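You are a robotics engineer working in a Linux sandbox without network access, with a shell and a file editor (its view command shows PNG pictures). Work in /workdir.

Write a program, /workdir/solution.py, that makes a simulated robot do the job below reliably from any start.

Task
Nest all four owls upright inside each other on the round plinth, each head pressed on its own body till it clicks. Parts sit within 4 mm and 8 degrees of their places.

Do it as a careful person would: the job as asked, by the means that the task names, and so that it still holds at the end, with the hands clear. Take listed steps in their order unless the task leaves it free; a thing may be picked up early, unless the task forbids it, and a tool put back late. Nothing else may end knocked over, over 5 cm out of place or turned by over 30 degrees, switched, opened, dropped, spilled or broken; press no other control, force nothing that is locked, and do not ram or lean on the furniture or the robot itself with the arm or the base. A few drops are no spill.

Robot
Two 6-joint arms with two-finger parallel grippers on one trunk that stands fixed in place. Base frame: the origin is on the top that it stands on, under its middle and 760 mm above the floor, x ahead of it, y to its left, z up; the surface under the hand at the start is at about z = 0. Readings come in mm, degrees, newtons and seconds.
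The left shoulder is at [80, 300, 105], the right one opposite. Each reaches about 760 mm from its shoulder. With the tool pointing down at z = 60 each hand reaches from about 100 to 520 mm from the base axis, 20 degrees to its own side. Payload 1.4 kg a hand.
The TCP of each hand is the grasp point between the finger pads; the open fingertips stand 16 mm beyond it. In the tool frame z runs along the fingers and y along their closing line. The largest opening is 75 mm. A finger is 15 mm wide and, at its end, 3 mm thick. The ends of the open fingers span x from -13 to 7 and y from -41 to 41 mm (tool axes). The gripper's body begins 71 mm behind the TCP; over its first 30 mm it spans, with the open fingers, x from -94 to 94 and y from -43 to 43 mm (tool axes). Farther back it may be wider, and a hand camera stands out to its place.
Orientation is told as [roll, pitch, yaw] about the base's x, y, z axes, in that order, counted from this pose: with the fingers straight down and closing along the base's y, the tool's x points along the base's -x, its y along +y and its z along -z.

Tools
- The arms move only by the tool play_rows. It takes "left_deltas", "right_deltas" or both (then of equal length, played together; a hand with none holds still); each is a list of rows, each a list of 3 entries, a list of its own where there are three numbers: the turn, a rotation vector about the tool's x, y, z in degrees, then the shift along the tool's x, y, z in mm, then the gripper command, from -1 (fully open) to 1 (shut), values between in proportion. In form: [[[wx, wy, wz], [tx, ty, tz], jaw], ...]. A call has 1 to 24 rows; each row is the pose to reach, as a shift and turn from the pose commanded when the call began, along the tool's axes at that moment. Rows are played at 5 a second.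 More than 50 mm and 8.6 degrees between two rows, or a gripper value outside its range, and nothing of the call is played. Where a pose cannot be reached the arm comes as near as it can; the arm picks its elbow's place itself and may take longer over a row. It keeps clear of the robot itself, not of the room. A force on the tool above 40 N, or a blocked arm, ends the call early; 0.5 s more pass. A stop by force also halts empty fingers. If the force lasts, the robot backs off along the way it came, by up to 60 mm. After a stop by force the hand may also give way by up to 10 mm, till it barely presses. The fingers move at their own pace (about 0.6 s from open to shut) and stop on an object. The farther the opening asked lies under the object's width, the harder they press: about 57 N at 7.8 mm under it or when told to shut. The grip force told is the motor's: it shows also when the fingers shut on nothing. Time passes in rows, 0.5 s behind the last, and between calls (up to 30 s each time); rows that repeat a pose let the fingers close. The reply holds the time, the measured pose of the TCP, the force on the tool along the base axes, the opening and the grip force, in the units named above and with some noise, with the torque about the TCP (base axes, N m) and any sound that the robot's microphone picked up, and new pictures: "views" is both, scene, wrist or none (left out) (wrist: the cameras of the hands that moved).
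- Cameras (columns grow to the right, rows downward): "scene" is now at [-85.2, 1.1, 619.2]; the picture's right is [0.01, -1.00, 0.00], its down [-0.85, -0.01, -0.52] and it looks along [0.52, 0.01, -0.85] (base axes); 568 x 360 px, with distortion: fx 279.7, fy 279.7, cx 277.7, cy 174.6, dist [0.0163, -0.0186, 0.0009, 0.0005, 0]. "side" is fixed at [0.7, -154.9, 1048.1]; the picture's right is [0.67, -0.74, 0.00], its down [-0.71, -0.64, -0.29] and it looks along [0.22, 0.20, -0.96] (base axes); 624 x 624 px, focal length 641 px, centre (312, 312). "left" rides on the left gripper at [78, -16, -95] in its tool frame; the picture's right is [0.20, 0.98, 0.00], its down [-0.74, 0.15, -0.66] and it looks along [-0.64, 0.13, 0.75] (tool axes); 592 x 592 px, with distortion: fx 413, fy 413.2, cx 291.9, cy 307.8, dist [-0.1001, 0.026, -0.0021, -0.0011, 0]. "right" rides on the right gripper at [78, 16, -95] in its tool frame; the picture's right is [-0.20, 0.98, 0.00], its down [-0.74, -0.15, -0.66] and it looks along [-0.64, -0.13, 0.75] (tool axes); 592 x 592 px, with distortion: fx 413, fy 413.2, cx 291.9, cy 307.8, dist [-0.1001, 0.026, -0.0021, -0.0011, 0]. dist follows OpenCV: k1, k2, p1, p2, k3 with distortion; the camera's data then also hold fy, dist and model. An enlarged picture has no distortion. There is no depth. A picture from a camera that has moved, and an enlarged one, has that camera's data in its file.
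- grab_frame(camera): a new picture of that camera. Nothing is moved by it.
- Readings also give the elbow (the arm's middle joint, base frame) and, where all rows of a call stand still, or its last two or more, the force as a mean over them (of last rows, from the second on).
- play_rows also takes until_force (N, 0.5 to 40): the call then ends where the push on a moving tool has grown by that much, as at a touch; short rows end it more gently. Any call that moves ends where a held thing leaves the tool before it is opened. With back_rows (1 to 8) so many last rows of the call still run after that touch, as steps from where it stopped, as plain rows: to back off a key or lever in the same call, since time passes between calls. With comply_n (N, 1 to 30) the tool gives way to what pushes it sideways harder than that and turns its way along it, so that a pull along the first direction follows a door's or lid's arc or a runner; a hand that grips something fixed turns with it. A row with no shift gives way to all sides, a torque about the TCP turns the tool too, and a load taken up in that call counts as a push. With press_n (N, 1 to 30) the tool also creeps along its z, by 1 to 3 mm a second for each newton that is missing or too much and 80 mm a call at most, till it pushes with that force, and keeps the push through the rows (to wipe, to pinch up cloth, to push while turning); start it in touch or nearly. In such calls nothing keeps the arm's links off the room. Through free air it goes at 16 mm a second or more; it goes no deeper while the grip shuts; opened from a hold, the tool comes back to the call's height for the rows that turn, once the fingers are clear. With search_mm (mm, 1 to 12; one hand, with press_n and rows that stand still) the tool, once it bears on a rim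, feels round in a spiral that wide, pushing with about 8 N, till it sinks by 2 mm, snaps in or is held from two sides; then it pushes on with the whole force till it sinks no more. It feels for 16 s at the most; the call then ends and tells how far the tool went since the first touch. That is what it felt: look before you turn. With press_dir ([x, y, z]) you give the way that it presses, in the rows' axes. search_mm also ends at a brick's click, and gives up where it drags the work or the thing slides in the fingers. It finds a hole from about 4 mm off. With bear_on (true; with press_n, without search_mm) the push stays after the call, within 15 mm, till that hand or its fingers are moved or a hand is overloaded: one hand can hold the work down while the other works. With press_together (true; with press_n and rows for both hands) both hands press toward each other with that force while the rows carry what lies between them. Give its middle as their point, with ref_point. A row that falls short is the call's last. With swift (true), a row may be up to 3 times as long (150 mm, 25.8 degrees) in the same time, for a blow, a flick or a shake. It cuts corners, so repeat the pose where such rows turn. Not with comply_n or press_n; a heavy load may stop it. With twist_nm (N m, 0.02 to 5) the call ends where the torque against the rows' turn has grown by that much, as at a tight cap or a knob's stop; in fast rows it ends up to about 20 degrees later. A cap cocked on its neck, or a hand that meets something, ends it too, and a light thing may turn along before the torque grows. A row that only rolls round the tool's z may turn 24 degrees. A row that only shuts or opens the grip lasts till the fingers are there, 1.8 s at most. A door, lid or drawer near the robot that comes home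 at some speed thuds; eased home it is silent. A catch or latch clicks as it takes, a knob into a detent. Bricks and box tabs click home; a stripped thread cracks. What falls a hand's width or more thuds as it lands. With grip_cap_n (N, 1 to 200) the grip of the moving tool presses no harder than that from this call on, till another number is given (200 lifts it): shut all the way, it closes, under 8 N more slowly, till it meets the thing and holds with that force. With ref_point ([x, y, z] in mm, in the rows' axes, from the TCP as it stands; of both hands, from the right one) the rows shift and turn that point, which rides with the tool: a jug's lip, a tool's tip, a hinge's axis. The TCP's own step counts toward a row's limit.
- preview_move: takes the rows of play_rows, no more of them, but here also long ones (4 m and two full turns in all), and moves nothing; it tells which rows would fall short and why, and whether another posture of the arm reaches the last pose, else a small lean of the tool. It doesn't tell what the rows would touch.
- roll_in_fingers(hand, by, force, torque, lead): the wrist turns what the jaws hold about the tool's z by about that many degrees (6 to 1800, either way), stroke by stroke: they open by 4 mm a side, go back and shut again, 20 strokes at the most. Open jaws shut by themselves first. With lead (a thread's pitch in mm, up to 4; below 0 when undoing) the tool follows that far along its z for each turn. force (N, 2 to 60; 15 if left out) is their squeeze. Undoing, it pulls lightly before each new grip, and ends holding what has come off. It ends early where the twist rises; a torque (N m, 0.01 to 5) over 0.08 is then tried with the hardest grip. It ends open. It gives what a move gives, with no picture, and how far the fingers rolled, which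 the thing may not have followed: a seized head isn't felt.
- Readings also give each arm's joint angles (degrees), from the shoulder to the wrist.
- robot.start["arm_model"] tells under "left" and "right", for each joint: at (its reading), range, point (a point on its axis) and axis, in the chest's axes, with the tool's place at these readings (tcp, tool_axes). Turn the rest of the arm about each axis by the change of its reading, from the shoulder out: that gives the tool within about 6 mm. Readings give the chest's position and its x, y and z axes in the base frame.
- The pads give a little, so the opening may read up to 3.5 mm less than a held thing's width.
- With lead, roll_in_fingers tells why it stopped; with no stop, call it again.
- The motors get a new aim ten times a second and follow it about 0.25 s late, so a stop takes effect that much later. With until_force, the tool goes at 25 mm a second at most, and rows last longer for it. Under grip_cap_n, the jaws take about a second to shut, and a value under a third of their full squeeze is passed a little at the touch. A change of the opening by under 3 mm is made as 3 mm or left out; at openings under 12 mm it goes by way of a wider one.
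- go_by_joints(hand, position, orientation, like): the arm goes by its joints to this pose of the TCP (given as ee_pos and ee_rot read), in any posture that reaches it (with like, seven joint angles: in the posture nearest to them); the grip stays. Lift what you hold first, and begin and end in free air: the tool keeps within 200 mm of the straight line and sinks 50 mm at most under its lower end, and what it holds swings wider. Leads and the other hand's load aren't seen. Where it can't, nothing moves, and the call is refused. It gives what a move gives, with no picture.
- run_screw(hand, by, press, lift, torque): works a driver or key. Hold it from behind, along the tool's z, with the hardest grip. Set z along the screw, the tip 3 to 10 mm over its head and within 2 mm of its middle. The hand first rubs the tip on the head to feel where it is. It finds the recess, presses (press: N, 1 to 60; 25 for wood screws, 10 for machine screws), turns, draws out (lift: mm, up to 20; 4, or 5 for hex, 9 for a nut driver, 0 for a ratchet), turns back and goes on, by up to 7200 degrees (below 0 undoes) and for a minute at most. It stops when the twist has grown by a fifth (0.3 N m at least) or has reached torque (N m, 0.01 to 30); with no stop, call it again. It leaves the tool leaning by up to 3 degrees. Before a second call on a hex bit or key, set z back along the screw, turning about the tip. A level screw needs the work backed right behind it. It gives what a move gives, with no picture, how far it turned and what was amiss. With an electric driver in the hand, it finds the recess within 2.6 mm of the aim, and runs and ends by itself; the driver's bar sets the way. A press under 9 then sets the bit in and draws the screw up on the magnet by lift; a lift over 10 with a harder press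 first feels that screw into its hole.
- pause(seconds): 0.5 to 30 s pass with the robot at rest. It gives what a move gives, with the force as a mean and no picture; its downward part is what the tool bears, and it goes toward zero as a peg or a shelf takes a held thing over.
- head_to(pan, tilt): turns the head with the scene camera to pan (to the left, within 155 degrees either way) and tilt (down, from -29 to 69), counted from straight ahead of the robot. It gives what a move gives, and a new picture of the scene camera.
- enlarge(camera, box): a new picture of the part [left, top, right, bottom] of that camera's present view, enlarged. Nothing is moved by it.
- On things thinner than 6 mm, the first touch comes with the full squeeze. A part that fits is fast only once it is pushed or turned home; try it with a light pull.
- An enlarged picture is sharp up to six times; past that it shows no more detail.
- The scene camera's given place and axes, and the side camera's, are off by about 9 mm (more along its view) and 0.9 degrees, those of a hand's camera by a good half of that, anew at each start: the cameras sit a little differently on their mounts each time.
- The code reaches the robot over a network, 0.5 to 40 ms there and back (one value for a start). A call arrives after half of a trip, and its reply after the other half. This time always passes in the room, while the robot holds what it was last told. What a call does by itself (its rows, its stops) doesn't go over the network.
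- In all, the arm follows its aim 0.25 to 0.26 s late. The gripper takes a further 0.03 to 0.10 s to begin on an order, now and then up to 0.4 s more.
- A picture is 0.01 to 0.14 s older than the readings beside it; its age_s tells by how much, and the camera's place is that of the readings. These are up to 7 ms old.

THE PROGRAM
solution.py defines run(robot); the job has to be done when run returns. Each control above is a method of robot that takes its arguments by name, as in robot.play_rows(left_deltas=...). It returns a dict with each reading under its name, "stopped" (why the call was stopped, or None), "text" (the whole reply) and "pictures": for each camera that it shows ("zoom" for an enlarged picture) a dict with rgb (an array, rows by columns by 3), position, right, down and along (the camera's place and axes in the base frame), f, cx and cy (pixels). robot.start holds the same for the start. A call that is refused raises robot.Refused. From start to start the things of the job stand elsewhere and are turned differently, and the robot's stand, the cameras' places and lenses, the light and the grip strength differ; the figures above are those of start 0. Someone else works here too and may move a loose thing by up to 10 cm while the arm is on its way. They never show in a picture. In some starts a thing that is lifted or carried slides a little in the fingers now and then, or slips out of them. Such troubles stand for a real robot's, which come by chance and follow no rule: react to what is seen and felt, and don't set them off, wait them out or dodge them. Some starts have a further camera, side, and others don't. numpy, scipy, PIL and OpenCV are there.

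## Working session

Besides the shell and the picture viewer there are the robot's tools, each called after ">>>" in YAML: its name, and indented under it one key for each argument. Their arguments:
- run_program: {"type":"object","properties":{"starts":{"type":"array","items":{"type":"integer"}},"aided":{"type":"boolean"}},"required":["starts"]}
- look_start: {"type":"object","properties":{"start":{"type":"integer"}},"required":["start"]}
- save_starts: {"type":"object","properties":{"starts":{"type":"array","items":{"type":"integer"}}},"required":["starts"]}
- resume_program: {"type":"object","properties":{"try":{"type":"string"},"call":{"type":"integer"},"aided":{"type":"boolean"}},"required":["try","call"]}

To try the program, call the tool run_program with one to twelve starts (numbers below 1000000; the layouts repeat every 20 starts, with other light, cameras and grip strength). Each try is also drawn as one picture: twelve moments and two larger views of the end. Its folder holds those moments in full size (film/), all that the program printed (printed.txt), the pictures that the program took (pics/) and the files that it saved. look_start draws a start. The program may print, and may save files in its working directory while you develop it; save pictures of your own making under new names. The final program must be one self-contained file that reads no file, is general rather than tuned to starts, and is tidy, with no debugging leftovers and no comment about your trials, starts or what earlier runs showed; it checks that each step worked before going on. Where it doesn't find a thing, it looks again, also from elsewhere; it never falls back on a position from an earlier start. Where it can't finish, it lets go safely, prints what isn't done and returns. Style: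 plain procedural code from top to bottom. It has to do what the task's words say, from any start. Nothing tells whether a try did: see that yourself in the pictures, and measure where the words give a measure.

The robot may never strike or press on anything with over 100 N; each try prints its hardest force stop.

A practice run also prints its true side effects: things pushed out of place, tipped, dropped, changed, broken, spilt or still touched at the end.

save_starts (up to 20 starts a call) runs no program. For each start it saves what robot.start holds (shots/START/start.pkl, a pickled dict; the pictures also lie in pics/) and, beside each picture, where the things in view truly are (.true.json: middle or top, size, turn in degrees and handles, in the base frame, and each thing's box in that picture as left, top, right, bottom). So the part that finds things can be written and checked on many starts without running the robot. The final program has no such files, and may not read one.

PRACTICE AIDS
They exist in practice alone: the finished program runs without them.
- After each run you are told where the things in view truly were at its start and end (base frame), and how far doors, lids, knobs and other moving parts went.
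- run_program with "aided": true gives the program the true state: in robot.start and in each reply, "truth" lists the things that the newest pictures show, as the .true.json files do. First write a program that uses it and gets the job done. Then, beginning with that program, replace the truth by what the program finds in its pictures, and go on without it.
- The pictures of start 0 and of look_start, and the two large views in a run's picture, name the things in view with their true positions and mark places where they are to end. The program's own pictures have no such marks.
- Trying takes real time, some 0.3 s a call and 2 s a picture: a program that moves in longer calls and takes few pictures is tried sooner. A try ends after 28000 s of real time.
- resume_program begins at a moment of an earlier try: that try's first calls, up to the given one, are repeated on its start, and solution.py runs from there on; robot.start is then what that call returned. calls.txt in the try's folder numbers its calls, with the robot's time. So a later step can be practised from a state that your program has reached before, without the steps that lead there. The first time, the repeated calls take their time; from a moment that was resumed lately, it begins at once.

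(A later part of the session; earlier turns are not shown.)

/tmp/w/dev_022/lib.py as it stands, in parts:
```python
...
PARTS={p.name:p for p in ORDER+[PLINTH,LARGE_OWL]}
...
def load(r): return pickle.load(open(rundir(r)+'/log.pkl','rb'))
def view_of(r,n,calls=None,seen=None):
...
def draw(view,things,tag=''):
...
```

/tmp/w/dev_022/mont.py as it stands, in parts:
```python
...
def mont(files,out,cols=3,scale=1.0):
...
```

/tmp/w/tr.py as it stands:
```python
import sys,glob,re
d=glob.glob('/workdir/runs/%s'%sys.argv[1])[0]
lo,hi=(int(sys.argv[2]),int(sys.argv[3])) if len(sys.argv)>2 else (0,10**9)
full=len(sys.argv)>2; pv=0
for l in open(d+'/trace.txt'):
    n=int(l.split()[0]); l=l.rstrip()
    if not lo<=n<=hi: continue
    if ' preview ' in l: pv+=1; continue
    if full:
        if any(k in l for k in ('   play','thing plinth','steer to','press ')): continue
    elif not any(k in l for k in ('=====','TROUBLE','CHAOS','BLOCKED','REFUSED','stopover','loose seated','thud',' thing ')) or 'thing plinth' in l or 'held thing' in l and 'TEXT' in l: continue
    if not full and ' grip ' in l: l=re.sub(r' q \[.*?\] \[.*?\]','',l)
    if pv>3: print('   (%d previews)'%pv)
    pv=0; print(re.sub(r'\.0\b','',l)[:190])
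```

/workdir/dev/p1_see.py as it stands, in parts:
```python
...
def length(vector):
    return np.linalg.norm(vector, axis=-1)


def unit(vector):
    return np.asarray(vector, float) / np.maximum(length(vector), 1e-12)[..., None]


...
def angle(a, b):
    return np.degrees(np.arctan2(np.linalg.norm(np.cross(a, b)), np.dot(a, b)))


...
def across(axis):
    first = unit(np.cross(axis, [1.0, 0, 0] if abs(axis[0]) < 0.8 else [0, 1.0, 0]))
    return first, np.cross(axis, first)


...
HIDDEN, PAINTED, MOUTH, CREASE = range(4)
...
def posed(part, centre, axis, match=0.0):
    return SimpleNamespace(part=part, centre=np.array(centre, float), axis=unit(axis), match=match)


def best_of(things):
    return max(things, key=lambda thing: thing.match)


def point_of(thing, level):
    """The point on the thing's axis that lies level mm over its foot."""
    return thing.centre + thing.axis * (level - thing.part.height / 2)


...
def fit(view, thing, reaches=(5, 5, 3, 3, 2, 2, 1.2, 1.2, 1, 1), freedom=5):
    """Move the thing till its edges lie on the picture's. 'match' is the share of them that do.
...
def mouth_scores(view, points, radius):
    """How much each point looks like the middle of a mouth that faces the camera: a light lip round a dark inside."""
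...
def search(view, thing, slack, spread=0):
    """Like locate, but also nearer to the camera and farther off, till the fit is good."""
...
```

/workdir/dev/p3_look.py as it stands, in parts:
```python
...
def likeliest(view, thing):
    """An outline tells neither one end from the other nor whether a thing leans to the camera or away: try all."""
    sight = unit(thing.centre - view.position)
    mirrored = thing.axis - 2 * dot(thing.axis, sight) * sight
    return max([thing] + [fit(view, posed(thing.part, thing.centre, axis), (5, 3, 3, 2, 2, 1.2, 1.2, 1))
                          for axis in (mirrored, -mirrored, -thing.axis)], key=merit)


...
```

View /workdir/runs/024_start2/film.png

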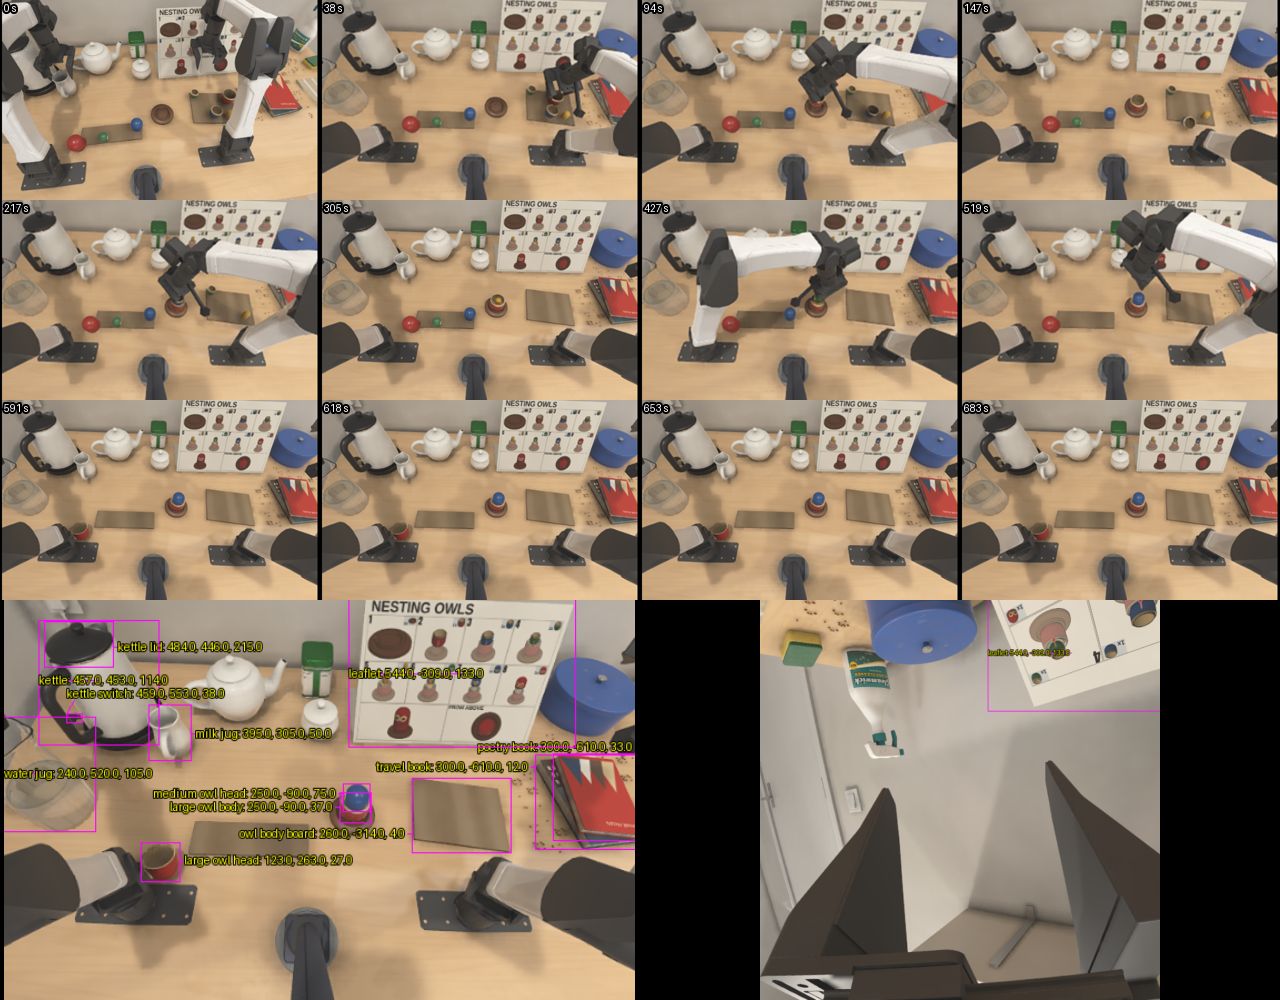

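```bash
cd /workdir; awk '$1>=714 && $1<=820' runs/024_start2/trace.txt | cut -c1-200 | awk '{k=$3 $4 $5 $6 $7 $8 $9 $10 $11 $12 $13 $14 $15 $16; if (k!=p) print; p=k}' | head -60; cat /tmp/w/grips.py; cat dev/lib.py
```

```text
714 TROUBLE the left arm stopped: chaos
725    spot far 0.98 paper 0 large head [116.0 256.8 41.2] [-0.26 0.01 -0.96] m 0.80
725    lead 0.74
726   thing large head [120.0 261.0 31.0] tilt 165 m 0.80 true [123.0, 263.0, 27.0] 164
726   thing plinth [238.0 -96.0 9.0] tilt 0 m 0.00 true [250.0, -90.0, 9.0] 0
727 preview left hand would fall short: row 2, 3, 4, 5, 6, 7, 8 (row 2: the arm would meet the robot's body; short by 12.0
728 preview right hand would fall short: row 1 (row 1: joint 4 at its end (1 is at the shoulder); short by 303.0 mm and 63
730 preview right hand would fall short: row 3, 4, 5 (row 3: joint 4 at its end (1 is at the shoulder); short by 38.0 mm a
731 preview left hand would fall short: row 2, 3, 4, 5, 6, 7, 8 (row 2: the arm would meet the robot's body; short by 19.0
732 grip right cost 4.2 + 36.1 lean -130 q [77.0 35.0 89.0 6.0 70.0 3.0] [34.0 38.0 89.0 61.0 51.0 76.0] stopover [280.0 40.0 29.0] [-0.71 0.71 0.00]
736    again large head [122.4 260.0 29.6] [-0.28 -0.02 -0.96] m 0.87
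737 preview right hand would fall short: row 3, 4, 5, 6, 7, 8 (row 3: the arm would meet the other arm; short by 21.0 mm a
738 preview left hand would fall short: row 1, 2, 3, 4, 5, 6, 7, 8 (row 1: the arm would meet the other arm; short by 228.
739 preview right hand would fall short: row 3, 4, 5, 6, 7, 8 (row 3: the arm would meet the other arm; short by 31.0 mm a
740 preview left hand would fall short: row 1, 2, 3, 4, 5, 6, 7, 8 (row 1: the arm would meet the other arm; short by 239.
741 preview right hand would fall short: row 3, 4, 5, 6, 7, 8 (row 3: the arm would meet the other arm; short by 22.0 mm a
742 preview left hand would fall short: row 1, 2, 3, 4, 5, 6, 7, 8 (row 1: the arm would meet the other arm; short by 188.
743 preview right hand would fall short: row 3, 4, 5, 6, 7, 8 (row 3: the arm would meet the other arm; short by 12.0 mm a
744 preview left hand would fall short: row 1, 2, 3, 4, 5, 6, 7, 8 (row 1: the arm would meet the other arm; short by 269.
745 preview right hand would fall short: row 3, 4, 5, 6, 7, 8 (row 3: the arm would meet the other arm; short by 31.0 mm a
747 preview left hand would fall short: row 1, 2, 3, 4, 5, 6, 7, 8 (row 1: the arm would meet the other arm; short by 259.
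748 preview right hand would fall short: row 3, 4, 5, 6, 7, 8 (row 3: the arm would meet the other arm; short by 12.0 mm a
749 preview right hand would fall short: row 4, 5, 6, 7, 8 (row 4: the arm would meet the robot's body; short by 15.0 mm a
750 preview right hand would fall short: row 3, 4, 5, 6, 7, 8 (row 3: the arm would meet the other arm; short by 39.0 mm a
752 preview right hand would fall short: row 4, 5, 6, 7, 8 (row 4: the arm would meet the robot's body; short by 18.0 mm a
753 preview right hand would fall short: row 3, 4, 5, 6, 7, 8 (row 3: the arm would meet the other arm; short by 32.0 mm a
756 preview left hand would fall short: row 1, 2, 3, 4, 5, 6, 7, 8 (row 1: the arm would meet the other arm; short by 233.
757 preview right hand would fall short: row 3, 4, 5, 6, 7, 8 (row 3: the arm would meet the other arm; short by 31.0 mm a
758 preview left hand would fall short: row 1, 2, 3, 4, 5, 6, 7, 8 (row 1: the arm would meet the other arm; short by 242.
759 preview right hand would fall short: row 3, 4, 5, 6, 7, 8 (row 3: the arm would meet the other arm; short by 22.0 mm a
760 preview left hand would fall short: row 1, 2, 3, 4, 5, 6, 7, 8 (row 1: the arm would meet the other arm; short by 195.
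761 preview right hand would fall short: row 3, 4, 5, 6, 7, 8 (row 3: the arm would meet the other arm; short by 12.0 mm a
762 preview left hand would fall short: row 1, 2, 3, 4, 5, 6, 7, 8 (row 1: the arm would meet the other arm; short by 271.
763 preview right hand would fall short: row 3, 4, 5, 6, 7, 8 (row 3: the arm would meet the other arm; short by 31.0 mm a
765 preview left hand would fall short: row 1, 2, 3, 4, 5, 6, 7, 8 (row 1: the arm would meet the other arm; short by 262.
766 preview right hand would fall short: row 3, 4, 5, 6, 7, 8 (row 3: the arm would meet the other arm; short by 12.0 mm a
767 preview right hand would fall short: row 4, 5, 6, 7, 8 (row 4: the arm would meet the robot's body; short by 16.0 mm a
768 preview right hand would fall short: row 3, 4, 5, 6, 7, 8 (row 3: the arm would meet the other arm; short by 39.0 mm a
770 preview right hand would fall short: row 4, 5, 6, 7, 8 (row 4: the arm would meet the robot's body; short by 18.0 mm a
771 preview right hand would fall short: row 3, 4, 5, 6, 7, 8 (row 3: the arm would meet the other arm; short by 32.0 mm a
773 TROUBLE no grip reaches the large head
783    spot far 0.98 paper 0 large head [118.7 255.2 41.2] [-0.26 0.01 -0.96] m 0.82
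783    lead 0.76
783   thing large head [122.0 260.0 31.0] tilt 165 m 0.82 true [123.0, 263.0, 27.0] 164
783   thing plinth [241.0 -98.0 9.0] tilt 0 m 0.00 true [250.0, -90.0, 9.0] 0
784 preview left hand would fall short: row 2, 3, 4, 5, 6, 7, 8 (row 2: the arm would meet the robot's body; short by 7.0 
785 preview right hand would fall short: row 1, 3, 4, 5, 6, 7, 8 (row 1: joint 4 at its end (1 is at the shoulder); short 
786 preview right hand would fall short: row 3, 4, 5, 6, 7, 8 (row 3: the arm would meet the other arm; short by 20.0 mm a
787 preview left hand would fall short: row 2, 3, 4, 5, 6, 7, 8 (row 2: the arm would meet the robot's body; short by 16.0
788 preview right hand would fall short: row 3, 4, 5, 6, 7, 8 (row 3: the arm would meet the other arm; short by 9.0 mm an
789 preview right hand would fall short: row 1, 3, 4, 5, 6, 7, 8 (row 1: joint 4 at its end (1 is at the shoulder); short 
790 preview left hand would fall short: row 2, 3, 4, 5, 6, 7, 8 (row 2: the arm would meet the robot's body; short by 22.0
792 preview right hand would fall short: row 1, 2, 3, 4, 5, 6, 7, 8 (row 1: joint 4 at its end (1 is at the shoulder); sho
793 preview left hand would fall short: row 2, 3, 4, 5, 6, 7, 8 (row 2: the arm would meet the robot's body; short by 6.0 
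794 preview right hand would fall short: row 1, 2, 3, 4, 5, 6, 7, 8 (row 1: joint 4 at its end (1 is at the shoulder); sho
795 preview right hand would fall short: row 3, 4, 5, 6, 7, 8 (row 3: the arm would meet the other arm; short by 10.0 mm a
796 preview right hand would fall short: row 4, 5, 6, 7, 8 (row 4: the arm would meet the robot's body; short by 15.0 mm a
797 preview right hand would fall short: row 3, 4, 5, 6, 7, 8 (row 3: the arm would meet the other arm; short by 19.0 mm a
798 preview right hand would fall short: row 4, 5, 6, 7, 8 (row 4: the arm would meet the robot's body; short by 18.0 mm a
799 preview right hand would fall short: row 1, 2, 3, 4, 5, 6, 7, 8 (row 1: joint 4 at its end (1 is at the shoulder); sho
import sys; sys.path.insert(0,'/workdir/dev')
import lib
from lib import *
import time
lib.can_pass=lambda *a: True
calls,seen=load('017_start12'); n=next(i for i,c in enumerate(calls) if c[0]=='head_to')
cell=SimpleNamespace(obstacles=[],in_nest=[],cameras={'scene':view_of('017_start12',n,calls,[])[0]},tried=[])
heads=[posed(PARTS['large head'],[210,180,31],UP),posed(PARTS['medium head'],[185,-30,30],UP),posed(PARTS['small head'],[146,63,25],UP)]
bodies=[posed(PARTS['large body'],[220,-410,32],UP),posed(PARTS['medium body'],[180,-285,28],UP),posed(PARTS['small body'],[272,-287,24],UP),posed(PARTS['baby'],[199,-185,12],[0,1,0])]
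cell.plinth=posed(PLINTH,[244,-120,9],UP)
cell.ground=map_ground(cell,heads+bodies+[cell.plinth])
def show(thing):
    t0=time.time(); k=ORDER.index(thing.part); cell.in_nest=ORDER[:k]; cell.obstacles=[h for h in heads if ORDER.index(h.part)>k]
    print(thing.part.name,thing.centre.round(),thing.axis.round(1),end=' ')
    try: g=choose_grip(cell,thing)
    except Trouble as t: print(t); return
    put=g.stopover
    print('|',g.hand[0],'%.1f'%g.effort,'lean %.0f'%np.degrees(np.arctan2(-g.held.axis[0],-g.held.axis[2])),joint_angles(g.hand,*tool_for(thing,g.held,g.closing)).round().astype(int),*((joint_angles(g.hand,*put).round().astype(int),moved(g.held,*put).centre.round(),moved(g.held,*put).axis.round(2)) if put else ['direct']),'%.1fs'%(time.time()-t0))
if __name__=='__main__':
    for t in bodies+heads: show(t)
    show(posed(PARTS['medium body'],[155,-230,26],[-.77,0,.64]))
    show(posed(PARTS['large body'],[204,-233,24],-UP))
    show(posed(PARTS['baby'],[150,-222,12.5],[-.6,.8,-.05]))
    for name,c in (('baby',[380,-20,12.5]),('large head',[300,100,29])):
        for a in range(0,360,90): show(posed(PARTS[name],c,[np.cos(np.radians(a)),np.sin(np.radians(a)),-.05]))
    for name in ('large head','small head','small body'): show(posed(PARTS[name],[330,60,PARTS[name].height/2],-UP))
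import pickle,numpy as np,glob,json,sys
exec(''.join(l for f in ('p1_see.py','p2_arm.py','p3_look.py','p4_plan.py','p5_job.py') for l in open('/workdir/dev/'+f) if not l.rstrip().endswith('#D')))
np.set_printoptions(precision=2,suppress=True,linewidth=220)
PARTS={p.name:p for p in ORDER+[PLINTH,LARGE_OWL]}
def rundir(r): return sorted(glob.glob('/workdir/runs/%s*'%r))[0]
def load(r): return pickle.load(open(rundir(r)+'/log.pkl','rb'))
def view_of(r,n,calls=None,seen=None):
    if calls is None: calls,seen=load(r)
    cam,p=list(calls[n][2]['pictures'].items())[0]
    e=[s for s in seen if s[0]==n]
    files=sorted((f for f in glob.glob(rundir(r)+'/pics/*.png') if '/000_' not in f),key=lambda f:int(f.split('/')[-1].split('_')[0]))
    k=sum(1 for c in calls[1:n] if not isinstance(c[2],str) and c[2]['pictures'])
    p=dict(p,rgb=cv2.imread(files[k])[...,::-1])
    v=make_view(p,e[0][2]['table'] if e else table_colour(p))
    if e: v.position,v.axes=e[0][2]['position'],e[0][2]['axes']
    return v,[posed(PARTS[a],b,c,d) for s in e for a,b,c,d in s[3]]
def motions(r):
    calls,_=load(r);aim={};out=[]
    c=SimpleNamespace(read=calls[0][2])
    for h in SIDE: aim[h]=pose(c,h)
    for n,(name,k,rep) in enumerate(calls):
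        if isinstance(rep,str) or 'left_ee_pos' not in rep: continue
        new=SimpleNamespace(read=rep)
        if name=='go_by_joints': aim[k['hand']]=np.array(k['position']),Rotation.from_euler('xyz',k['orientation'],degrees=True).as_matrix()@POINTING_DOWN
        if name=='play_rows':
            h='left' if 'left_deltas' in k else 'right';x=k[h+'_deltas'][-1];p,R=aim[h];a0=joint_angles(h,p,R)
            aim[h]=p+R@np.array(x[1]),R@turn(np.radians(x[0]))
            out.append(SimpleNamespace(n=n,hand=h,rows=len(k[h+'_deltas']),a0=a0,a1=joint_angles(h,*aim[h]),q0=joints(c,h),q1=joints(new,h),rep=rep))
            if rep['stopped']: aim[h]=pose(new,h)
        c=new
    return out
def draw(view,things,tag=''):
    img=np.ascontiguousarray(np.clip(view.rgb,0,255).astype(np.uint8))
    for t in things:
        p,n,k=edges_of(view,t);s=scale_at(view,t.centre);m,c=seek_edges(view,t.part.colour,p,n,k,1,s)
        for q,ok,vis in zip(project(view,p),(np.abs(m)<max(0.3,0.9/s))&(c>0.5),unhidden(view,p)):
            if vis: cv2.circle(img,(int(q[0]*4),int(q[1]*4)),4,(0,255,255) if ok else (255,0,255),-1,cv2.LINE_AA,2)
    cv2.putText(img,tag,(4,22),0,0.7,(255,255,255),2)
    return img
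```

```bash
cd /workdir; python /tmp/w/tr.py 024_start18 590 900 | grep -v "spot far\|lead" | head -90
```

```text
591 pinch miss [-0.1 0.4 1.1]
594    follow large head [282.9 248.6 152.9] [0.26 -0.08 0.96] m 0.84
594 held [-0.7 0.2 4.2] [-0.26 -0.00 -0.96] open 56.40
599 TEXT ['heard: thud']
599 CHAOS large head [311.8, 113.3, 158.4]
600 TROUBLE the left arm stopped: chaos
611   thing large head [167 208 31] tilt 179 m 0.87 true [169, 199, 27] 180
613 grip right cost 0.7 + 30.7 lean -123 q [79 22 115 -14 94 2] [28 8 130 53 59 70] stopover [180 -80 29] [-0.71 0.71 -0.00]
616    again large head [170.8 207.4 3.3] [-0.16 -0.01 -0.99] m 0.49
617    again wide large head [170.8 207.4 3.3] [-0.16 -0.01 -0.99] m 0.49
617 TROUBLE the large head is not where it was
626   thing large head [167 208 31] tilt 179 m 0.86 true [169, 199, 27] 180
628 grip right cost 0.7 + 30.7 lean -123 q [79 22 115 -15 94 2] [28 8 130 53 59 70] stopover [180 -80 29] [-0.71 0.71 -0.00]
631    again large head [196 192.1 -0.7] [0.01 0.01 -1.00] m 0.24
632    again wide large head [196 192.1 -0.7] [0.01 0.01 -1.00] m 0.24
632 TROUBLE the large head is not where it was
641   thing large head [167 208 31] tilt 179 m 0.87 true [169, 199, 27] 180
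643 grip right cost 0.7 + 30.7 lean -123 q [79 22 115 -14 94 2] [28 8 130 53 59 70] stopover [180 -80 29] [-0.71 0.71 -0.00]
646    again large head [164.6 195.5 10.5] [-0.13 -0.01 -0.99] m 0.62
   (6 previews)
654 grip right cost 0.7 + 35.4 lean -130 q [76 25 108 -1 86 6] [31 10 132 50 51 72] stopover [160 -60 29] [-0.71 0.71 0.00]
657    again large head [163.7 185.1 14.7] [-0.10 -0.02 -0.99] m 0.90
661    follow large head [168.8 187.8 18.2] [-0.10 -0.01 -0.99] m 0.87
666    follow large head [169.3 189.6 18.5] [-0.10 -0.02 -0.99] m 0.89
669 pinch miss [-0.7 -0 1.3]
672    follow large head [173.7 186.4 133] [-0.10 -0.03 -0.99] m 0.87
672 held [7.4 -0.2 17] [0.77 -0.01 0.64] open 57.10
681 down at [0.2 1.2 4.3] [3.4, -3.6, 8.1]
698   thing large head [117 -40 31] tilt 179 m 0.81 true [123, -29, 27] 180
   (5 previews)
706 grip right cost 1.9 + 31.9 lean -130 q [61 -30 155 13 58 -32] [16 12 131 59 56 54] stopover [180 -120 29] [-0.71 0.71 0.00]
709    again large head [107.2 -39.2 22.3] [-0.12 -0.02 -0.99] m 0.87
713    follow large head [114.8 -42.8 20.8] [-0.11 -0.04 -0.99] m 0.91
716    follow large head [118.5 -41 20.9] [-0.12 -0.04 -0.99] m 0.89
718 pinch miss [0.45 -0.30 0.46]
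721    follow large head [125.4 -39 144.3] [-0.14 -0.05 -0.99] m 0.88
721 held [8.3 0.2 17.2] [0.76 0.01 0.66] open 56.80
729 down at [1.9 -0.5 6.6] [0.7, -1.1, 4.6]
747   thing large head [133 -93 31] tilt 165 m 0.78 true [150, -83, 27] 165
751 grip right cost 1.5 + 29.6 lean -130 q [57 -27 145 38 63 -42] [88 16 127 67 118 -39] stopover [180 -160 29] [0.71 -0.71 0.00]
754    again large head [135.9 -93.6 23] [-0.10 -0.28 -0.96] m 0.82
758    follow large head [139.9 -96 23.6] [-0.10 -0.29 -0.95] m 0.85
762    follow large head [144.2 -95 22.9] [-0.10 -0.30 -0.95] m 0.86
765 pinch miss [-0.24 0.32 0.78]
768    follow large head [154.6 -94 144.3] [-0.10 -0.30 -0.95] m 0.81
768 held [7.6 -0.1 17.7] [0.75 0.00 0.67] open 56.40
778 TEXT ['the right forearm leant on something, up to 5 N']
778 down at [-0.5 2.2 0.3] [-1.9, 0, 6.5]
793   thing large head [193 -171 31] tilt 179 m 0.88 true [208, -162, 27] 180
795 grip right cost 1.4 + 30.1 lean 138 q [78 18 122 73 117 -33] [65 27 102 5 104 13] stopover [320 160 29] [0.71 0.71 -0.00]
798    again large head [206 -180.2 18.1] [-0.05 0.02 -1.00] m 0.64
802    follow large head [203.7 -184.6 26.5] [-0.23 -0.08 -0.97] m 0.36
802 TROUBLE the large head is not where it was
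812   thing large head [206 -180 31] tilt 179 m 0.88 true [208, -162, 27] 180
814 grip right cost 2.4 + 29.4 lean 138 q [2 15 126 70 60 38] [61 17 117 -1 102 11] stopover [320 100 29] [0.71 0.71 -0.00]
817    again large head [201 -156.4 32] [-0.09 0.02 -1.00] m 0.88
821    follow large head [200.4 -156.4 34.7] [-0.37 0.17 -0.91] m 0.37
821 TROUBLE the large head is not where it was
833   thing large head [201 -156 31] tilt 179 m 0.87 true [208, -162, 27] 180
835 grip left cost 0.5 + 32.9 lean -123 q [72 14 124 -15 88 -2] [53 20 114 60 120 -64] stopover [320 180 29] [0.50 0.87 -0.00]
838    again large head [219.9 -160.2 22.5] [0.01 0.02 -1.00] m 0.82
842    follow large head [217.2 -162.9 24.2] [0.02 0.03 -1.00] m 0.93
847    follow large head [215.1 -164.5 24.4] [0.02 0.02 -1.00] m 0.90
848 pinch miss [0.41 -0.03 -0.64]
851    follow large head [215.5 -163.2 138.1] [0.01 0.04 -1.00] m 0.90
851 held [11.4 0.5 17.4] [0.84 0.01 0.54] open 56.80
860 down at [0.7 -2.6 4.9] [-2.1, -2.4, 5.9]
874   thing large head [324 180 33] tilt 102 m 0.88 true [311, 183, 28] 102
876 grip left cost 4.1 + 10.2 lean 57 q [-3 26 112 62 49 52] [65 -14 153 -8 82 -7] stopover [180.3 -1.2 26.9] [0.03 -0.12 0.99]
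879    again large head [303.2 183.3 19.9] [0.45 0.87 -0.20] m 0.95
881 grip left cost 3.7 + 12.7 lean 64 q [-1 19 121 55 55 56] [70 -16 154 -8 86 -3] stopover [160.1 -0.3 27.3] [0.07 -0.25 0.97]
884    again large head [303.8 183.9 20.8] [0.45 0.87 -0.19] m 0.95
888    follow large head [306.5 181.5 21.9] [0.45 0.87 -0.20] m 0.98
892    follow large head [308.2 180 22.3] [0.45 0.87 -0.20] m 0.86
894 pinch miss [-0.25 -0.08 0.23]
897    follow large head [303.8 181.6 143.2] [0.44 0.87 -0.21] m 0.95
897 held [-7.4 0.1 3.9] [-0.89 -0.01 -0.45] open 56.80
```

```bash
cd /workdir/runs/024_start18; cat ../../dev/mont.py; python ../../dev/mont.py /tmp/w/m.png 4 0.6 v616.jpg v617.jpg v631.jpg v646.jpg v798.jpg v802.jpg v817.jpg v821.jpg
```

```text
import sys
from PIL import Image
def mont(files,out,cols=3,scale=1.0):
    ims=[Image.open(f) if isinstance(f,str) else Image.fromarray(f) for f in files]
    ims=[i.resize((int(i.width*scale),int(i.height*scale)),Image.LANCZOS) for i in ims] if scale!=1 else ims
    w=max(i.width for i in ims); rows=[ims[k:k+cols] for k in range(0,len(ims),cols)]
    W=Image.new('RGB',(w*min(cols,len(ims)),sum(max(i.height for i in r) for r in rows)));y=0
    for r in rows:
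        for k,i in enumerate(r): W.paste(i,(k*w,y))
        y+=max(i.height for i in r)
    W.save(out)
if __name__=='__main__':
    mont(sys.argv[4:],sys.argv[1],int(sys.argv[2]),float(sys.argv[3]))
```

View /tmp/w/m.png

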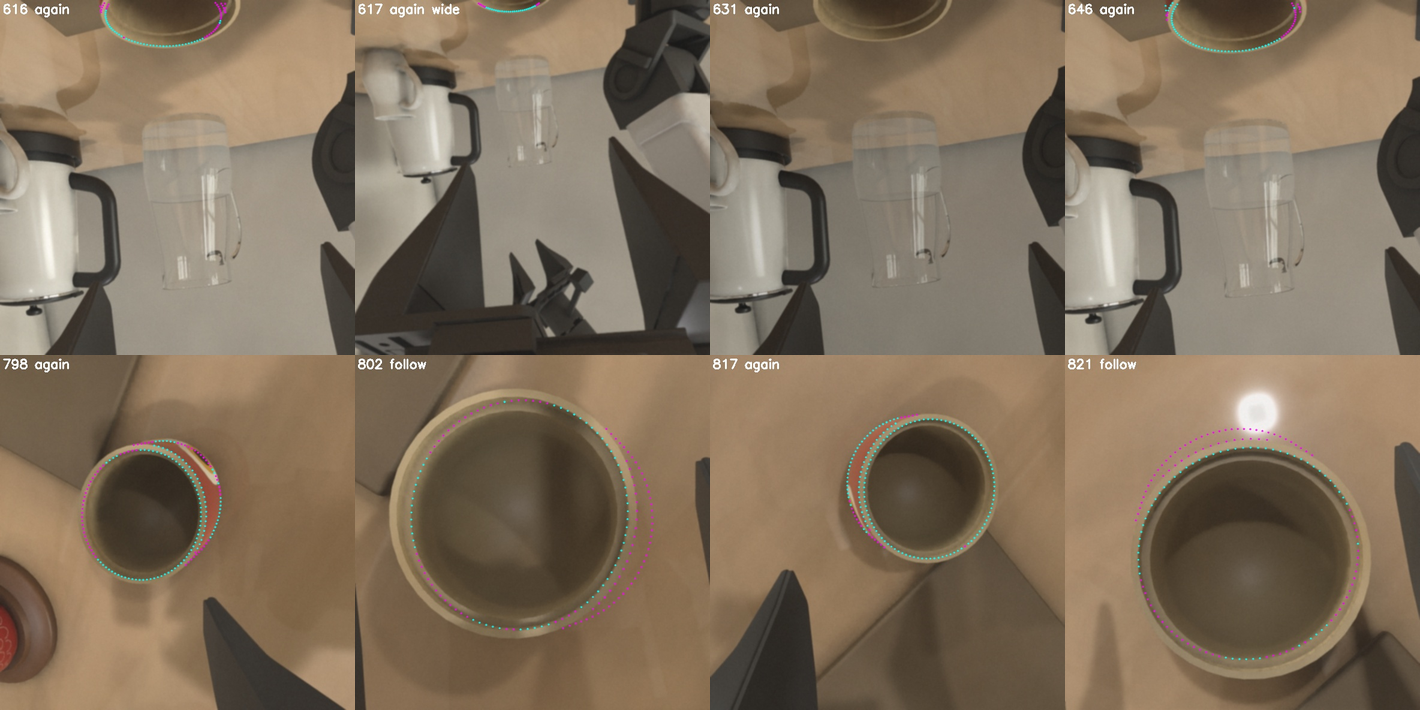

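```bash
cd /workdir/dev; cp -r /workdir/dev /tmp/w/dev_024; cat > /tmp/w/t_head.py <<'E'
import sys; sys.path.insert(0,'/workdir/dev')
import lib
from lib import *
from mont import mont
run='024_start18'; calls,seen=load(run)
ims=[]
def variants(part):
    r=part.radius; base=[(PAINTED,r,0,(0.08,1),-0.02),(MOUTH,r-2,0,(-1,1),-0.15)]
    yield 'old',base
    yield 'outer',base+[(CREASE,r,0,(-1,0.08),-0.8)]
    yield 'outer+step',base+[(CREASE,r,0,(-1,0.08),-0.8),(MOUTH,r-4,4,(-1,0.3),-0.8)]
for n,prev in ((798,None),(802,798),(817,None),(821,817),(661,657),(842,838),(847,842)):
    v,ts=view_of(run,n,calls,seen)
    t=ts[-1] if prev is None else [posed(PARTS[a],b,c,d) for s in seen if s[0]==prev for a,b,c,d in s[3]][-1]
    for tag,rings in variants(t.part):
        t.part.rings=rings
        f=fit(v,t); g=fit(v,t,freedom=3); h=likeliest(v,search(v,t,15,30))
        print(n,tag,'fit',f.centre,f.axis,'%.2f'%f.match,'| 3:',g.centre,'%.2f'%g.match,'| search',h.centre,h.axis,'%.2f'%h.match)
    if n in (798,802,817,821): ims.append(draw(v,[h],str(n))[...,:])
mont(ims,'/tmp/w/m.png',4,0.6)
E
python /tmp/w/t_head.py
```

```text
798 old fit [ 206.03 -180.22   18.06] [-0.05  0.02 -1.  ] 0.64 | 3: [ 206.03 -180.23   18.06] 0.64 | search [ 206.03 -180.23   18.06] [-0.05  0.02 -1.  ] 0.64
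798 outer fit [ 206.05 -181.32   19.3 ] [-0.04 -0.   -1.  ] 0.78 | 3: [ 206.04 -180.41   18.49] 0.74 | search [ 206.05 -181.32   19.3 ] [-0.04 -0.   -1.  ] 0.78
798 outer+step fit [ 206.06 -181.3    19.21] [-0.04 -0.   -1.  ] 0.68 | 3: [ 206.07 -180.34   18.26] 0.64 | search [ 206.06 -181.3    19.21] [-0.04 -0.   -1.  ] 0.68
802 old fit [ 203.67 -184.61   26.5 ] [-0.23 -0.08 -0.97] 0.36 | 3: [ 208.23 -182.2    19.31] 0.41 | search [ 217.06 -185.92   23.02] [ 0.15 -0.03 -0.99] 0.19
802 outer fit [ 201.79 -180.14   25.29] [-0.29  0.08 -0.95] 0.30 | 3: [ 208.32 -180.65   14.11] 0.36 | search [ 218.69 -186.55   16.88] [ 0.23 -0.1  -0.97] 0.39
802 outer+step fit [ 202.15 -178.87   25.58] [-0.28  0.12 -0.95] 0.25 | 3: [ 206.44 -181.15   19.3 ] 0.22 | search [ 225.78 -185.54   11.4 ] [ 0.32 -0.08 -0.94] 0.16
817 old fit [ 201.01 -156.36   32.03] [-0.09  0.02 -1.  ] 0.88 | 3: [ 201.01 -156.36   32.03] 0.88 | search [ 201.01 -156.36   32.03] [-0.09  0.02 -1.  ] 0.88
817 outer fit [ 201.02 -156.29   31.56] [-0.09  0.02 -1.  ] 0.92 | 3: [ 201.04 -156.3    31.57] 0.92 | search [ 201.02 -156.29   31.56] [-0.09  0.02 -1.  ] 0.92
817 outer+step fit [ 201.04 -156.25   31.34] [-0.09  0.02 -1.  ] 0.82 | 3: [ 201.09 -156.26   31.32] 0.82 | search [ 201.04 -156.25   31.34] [-0.09  0.02 -1.  ] 0.82
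821 old fit [ 200.38 -156.39   34.74] [-0.37  0.17 -0.91] 0.37 | 3: [ 205.93 -159.56   27.06] 0.40 | search [ 179.88 -153.38   32.61] [ 0.21 -0.03  0.98] 0.00
821 outer fit [ 199.91 -157.73   24.5 ] [-0.3   0.08 -0.95] 0.37 | 3: [ 204.14 -159.23   21.28] 0.33 | search [ 178.48 -154.44   37.2 ] [-0.43  0.03 -0.9 ] 0.08
821 outer+step fit [ 198.02 -156.23   33.14] [-0.42  0.16 -0.89] 0.26 | 3: [ 203.94 -158.78   29.47] 0.21 | search [ 181.65 -155.33   48.86] [-0.44 -0.01 -0.9 ] 0.08
661 old fit [168.8  187.76  18.24] [-0.1  -0.01 -0.99] 0.87 | 3: [169.68 190.21  12.39] 0.27 | search [168.81 187.77  18.23] [-0.1  -0.01 -0.99] 0.87
661 outer fit [168.8  187.76  18.24] [-0.1  -0.01 -0.99] 0.87 | 3: [169.68 190.21  12.39] 0.27 | search [168.81 187.77  18.23] [-0.1  -0.01 -0.99] 0.87
661 outer+step fit [168.8  187.76  18.24] [-0.1  -0.01 -0.99] 0.87 | 3: [169.68 190.21  12.39] 0.27 | search [168.81 187.77  18.23] [-0.1  -0.01 -0.99] 0.87
842 old fit [ 217.18 -162.87   24.23] [ 0.02  0.03 -1.  ] 0.93 | 3: [ 217.11 -162.79   24.37] 0.86 | search [ 217.18 -162.87   24.23] [ 0.02  0.03 -1.  ] 0.93
842 outer fit [ 217.18 -162.87   24.23] [ 0.02  0.03 -1.  ] 0.93 | 3: [ 217.11 -162.79   24.37] 0.86 | search [ 217.18 -162.87   24.23] [ 0.02  0.03 -1.  ] 0.93
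842 outer+step fit [ 217.18 -162.87   24.23] [ 0.02  0.03 -1.  ] 0.93 | 3: [ 217.11 -162.79   24.37] 0.86 | search [ 217.18 -162.87   24.23] [ 0.02  0.03 -1.  ] 0.93
847 old fit [ 215.11 -164.51   24.37] [ 0.02  0.02 -1.  ] 0.90 | 3: [ 215.11 -164.54   24.33] 0.90 | search [ 215.11 -164.51   24.37] [ 0.02  0.02 -1.  ] 0.90
847 outer fit [ 215.11 -164.51   24.37] [ 0.02  0.02 -1.  ] 0.90 | 3: [ 215.11 -164.54   24.33] 0.90 | search [ 215.11 -164.51   24.37] [ 0.02  0.02 -1.  ] 0.90
847 outer+step fit [ 215.11 -164.51   24.37] [ 0.02  0.02 -1.  ] 0.90 | 3: [ 215.11 -164.54   24.33] 0.90 | search [ 215.11 -164.51   24.37] [ 0.02  0.02 -1.  ] 0.90
```

View /tmp/w/m.png

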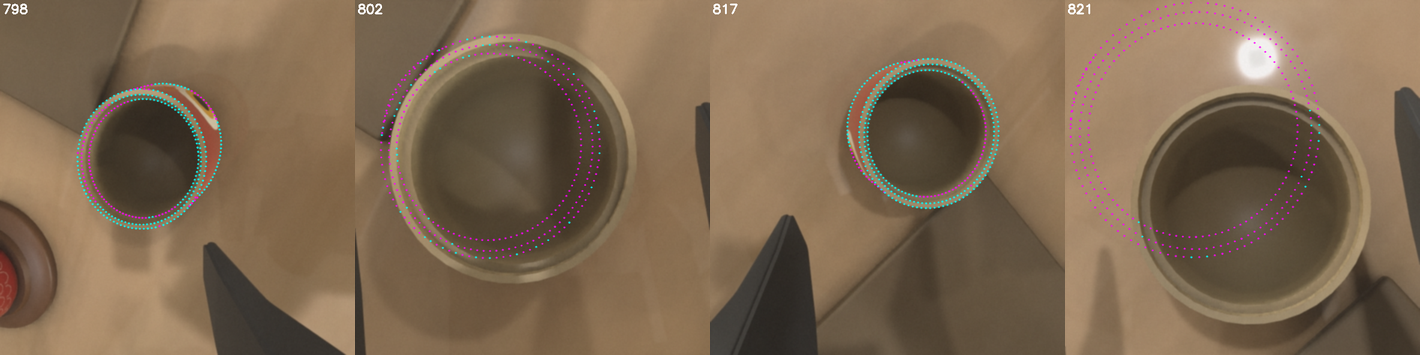

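```bash
cd /workdir/dev; cat > /tmp/w/t_head2.py <<'E'
import sys; sys.path.insert(0,'/workdir/dev')
import lib
from lib import *
from mont import mont
run='024_start18'; calls,seen=load(run)
ims=[]
def facing(view, thing, slack):
    part=thing.part
    out=thing.axis*(1 if part.rim else -1)
    steps = np.arange(-slack, slack + 1, 1.5)
    sight=unit(view.position-thing.centre)
    rims = thing.centre + out * part.height / 2 + np.stack(np.meshgrid(steps, steps), -1) @ across(sight)
    sc=mouth_scores(view, rims, part.radius)
    rim = rims.reshape(-1, 3)[np.argmax(sc)]
    return posed(part, rim - out * part.height / 2, thing.axis), sc.max()
for n,prev in ((802,798),(821,817)):
    v,ts=view_of(run,n,calls,seen)
    t=[posed(PARTS[a],b,c,d) for s in seen if s[0]==prev for a,b,c,d in s[3]][-1]
    r=t.part.radius
    t.part.rings=[(PAINTED,r,0,(0.08,1),-0.02),(MOUTH,r-2,0,(-1,1),-0.15),(CREASE,r,0,(-1,0.08),-0.8)]
    print(n,t.centre,length(v.position-point_of(t,0)),angle(t.axis,v.position-t.centre))
    res=[]
    for d in (-12,-6,0,6,12):
        g=posed(t.part,t.centre+d*unit(t.centre-v.position),t.axis)
        f=fit(v,g,freedom=3); g2,sc=facing(v,g,15); f2=fit(v,g2,(3,3,2,2,1.2,1),freedom=3); f3=fit(v,g2,(8, 5, 5, 3, 2,2,1.2,1))
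        print(d,f.centre,'%.2f'%f.match,'|',g2.centre,'%.2f'%sc,f2.centre,'%.2f'%f2.match,'|',f3.centre,f3.axis,'%.2f'%f3.match); res+=[f,f2]
    ims.append(draw(v,[best_of(res)],str(n)))
mont(ims,'/tmp/w/m.png',4,0.8)
E
python /tmp/w/t_head2.py
```

```text
802 [ 206.03 -180.23   18.06] 158.78163602730118 173.36436491172074
-12 [ 210.35 -181.18   23.13] 0.41 | [ 206.77 -183.1    30.16] 0.53 [ 209.25 -181.95   28.73] 0.97 | [ 209.97 -182.44   28.27] [-0.02  0.   -1.  ] 0.96
-6 [ 208.63 -181.11   19.66] 0.37 | [ 207.15 -183.16   24.17] 0.53 [ 208.27 -182.14   19.36] 0.43 | [ 209.97 -182.44   28.27] [-0.02  0.   -1.  ] 0.96
0 [ 208.32 -180.65   14.11] 0.36 | [ 207.53 -181.72   18.17] 0.49 [ 208.51 -181.38   19.4 ] 0.39 | [ 215.91 -177.91   27.8 ] [ 0.23  0.18 -0.96] 0.41
6 [ 208.32 -180.65   14.13] 0.36 | [ 207.91 -183.29   12.19] 0.44 [ 207.9 -182.9   13.3] 0.36 | [ 213.5  -181.57   18.65] [ 0.18  0.03 -0.98] 0.35
12 [ 208.32 -180.65   14.14] 0.35 | [ 208.29 -181.85    6.19] 0.33 [ 209.7  -181.81    7.34] 0.33 | [ 204.04 -183.09   18.97] [-0.2  -0.04 -0.98] 0.25
821 [ 201.01 -156.36   32.03] 158.6129452562773 175.81069857422156
-12 [ 205.88 -159.52   30.32] 0.27 | [ 208.88 -159.66   42.81] 0.55 [ 208.2  -160.57   34.94] 0.85 | [ 208.97 -161.88   35.13] [-0.06 -0.04 -1.  ] 0.86
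-6 [ 205.92 -159.7    27.24] 0.41 | [ 207.9  -159.5    36.89] 0.56 [ 208.2  -160.57   34.94] 0.85 | [ 208.96 -161.89   35.13] [-0.06 -0.04 -1.  ] 0.86
0 [ 204.14 -159.23   21.28] 0.33 | [ 206.93 -160.83   30.93] 0.55 [ 208.2  -160.57   34.94] 0.85 | [ 211.8  -159.46   30.12] [ 0.08  0.11 -0.99] 0.38
6 [ 204.18 -159.16   21.35] 0.33 | [ 205.95 -160.67   25.02] 0.49 [ 206.85 -160.54   24.22] 0.44 | [ 209.08 -161.78   23.8 ] [ 0.03 -0.04 -1.  ] 0.47
12 [ 204.07 -159.26   21.19] 0.35 | [ 207.94 -161.99   18.57] 0.47 [ 208.6  -162.24   20.41] 0.31 | [ 210.21 -163.62   26.95] [-0.   -0.06 -1.  ] 0.38
```

View /tmp/w/m.png

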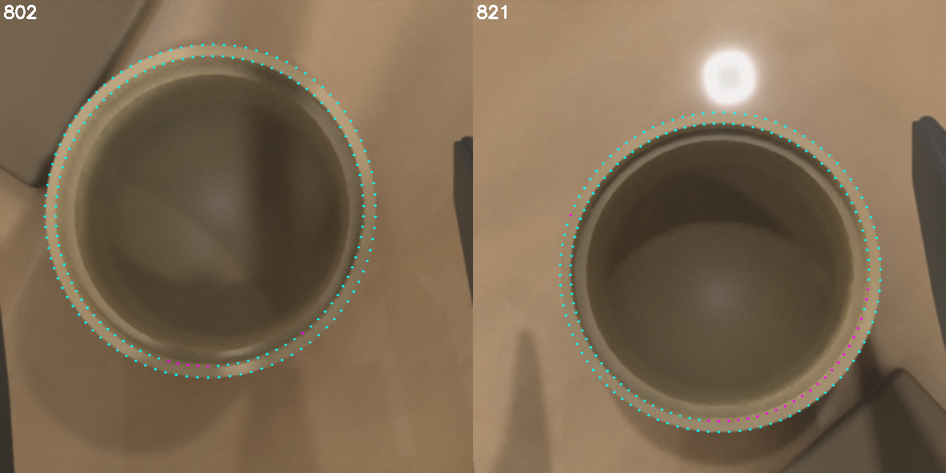

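```bash
cd /workdir/dev; cat /tmp/w/ed.py; cat /tmp/w/t_rec.py; ls /tmp/w/*.py; cat dry.py; ls ../shots | tr '\n' ' '
```

```text
def sub(f,a,b):
    f='/workdir/dev/'+f; s=open(f).read(); assert s.count(a)==1,(f,a,s.count(a)); open(f,'w').write(s.replace(a,b))
def cut(f,a,b,new):
    f='/workdir/dev/'+f; s=open(f).read(); i=s.index(a); j=s.index(b,i) if b else len(s); open(f,'w').write(s[:i]+new+s[j:])
import sys; sys.path.insert(0,'/workdir/dev')
from lib import *
import time
from mont import mont
ims=[]
for r,ns in (('017_start9',(164,190,194,198,232,265,269,236)),('017_start12',(155,191,260,265)),('017_start16',(51,65,11,56)),):
    calls,seen=load(r)
    for n in ns:
        v,th=view_of(r,n,calls,seen); t0=time.time()
        p=at_level(v,unit(th[0].centre-v.position),25)
        s=recognise(v,th[0].part,p,25)
        print(r,n,th[0].part.name,'old tilt %.0f m %.2f'%(angle(th[0].axis,UP),th[0].match),'new',s.centre,s.axis,'tilt %.0f m %.2f'%(angle(s.axis,UP),s.match),'%.1fs'%(time.time()-t0), 'head %.2f'%merit(recognise(v,LARGE_HEAD,p,25)) if r[-2:]=='16' else '')
        ims.append(draw(v,[s],str(n)))
mont(ims,'/tmp/w/m.png',4,0.45)
/tmp/w/body.py
/tmp/w/body2.py
/tmp/w/body3.py
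/tmp/w/c1.py
/tmp/w/ed.py
/tmp/w/extra.py
/tmp/w/grip.py
/tmp/w/grips.py
/tmp/w/lag.py
/tmp/w/plinth.py
/tmp/w/solution_014.py
/tmp/w/t_base.py
/tmp/w/t_cut.py
/tmp/w/t_err.py
/tmp/w/t_grip.py
/tmp/w/t_head.py
/tmp/w/t_head2.py
/tmp/w/t_hov.py
/tmp/w/t_mouth.py
/tmp/w/t_mover.py
/tmp/w/t_rec.py
/tmp/w/t_ring.py
/tmp/w/t_touch.py
/tmp/w/tr.py
import sys,pickle,numpy as np,os
L=pickle.load(open('/workdir/runs/007_start0/log.pkl','rb'))
src=open('/workdir/solution.py').read()
os.chdir('/tmp/w')
G={};exec(src,G);G['dump']=lambda:None;G['keep']=lambda *a:None;G['look']=lambda *a,**k:None
G['locate']=lambda v,p,c,a,*r,**k:dict(centre=c,axis=a,match=1);G['show']=lambda *a:None
class Fake:
    start=L[0][1];r={k:v for k,v in start.items() if k!='pictures'}
    def play_rows(s,**k):
        h='left' if 'left_deltas' in k else 'right';rows=k[h+'_deltas'];p,R=G['pose'](h)
        for x in rows:
            a,b=p+R@np.array(x[1]),R@G['turn'](np.radians(x[0]));q=G['joint_angles'](h,a,b)
            if (q<G['LOW']).any() or (q>G['HIGH']).any() or np.linalg.norm(G['tool_pose'](h,q)[0]-a)>0.5: print('OUT',h,a.round(),q.round())
        s.r=dict(s.r);s.r[h+'_ee_pos']=a;s.r[h+'_ee_rot']=G['Rotation'].from_matrix(b@G['DOWN']).as_euler('xyz',degrees=True);return s.r
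G['run'](Fake())
0 1 10 11 12 13 14 15 16 17 18 19 2 3 4 5 6 7 8 9 
```

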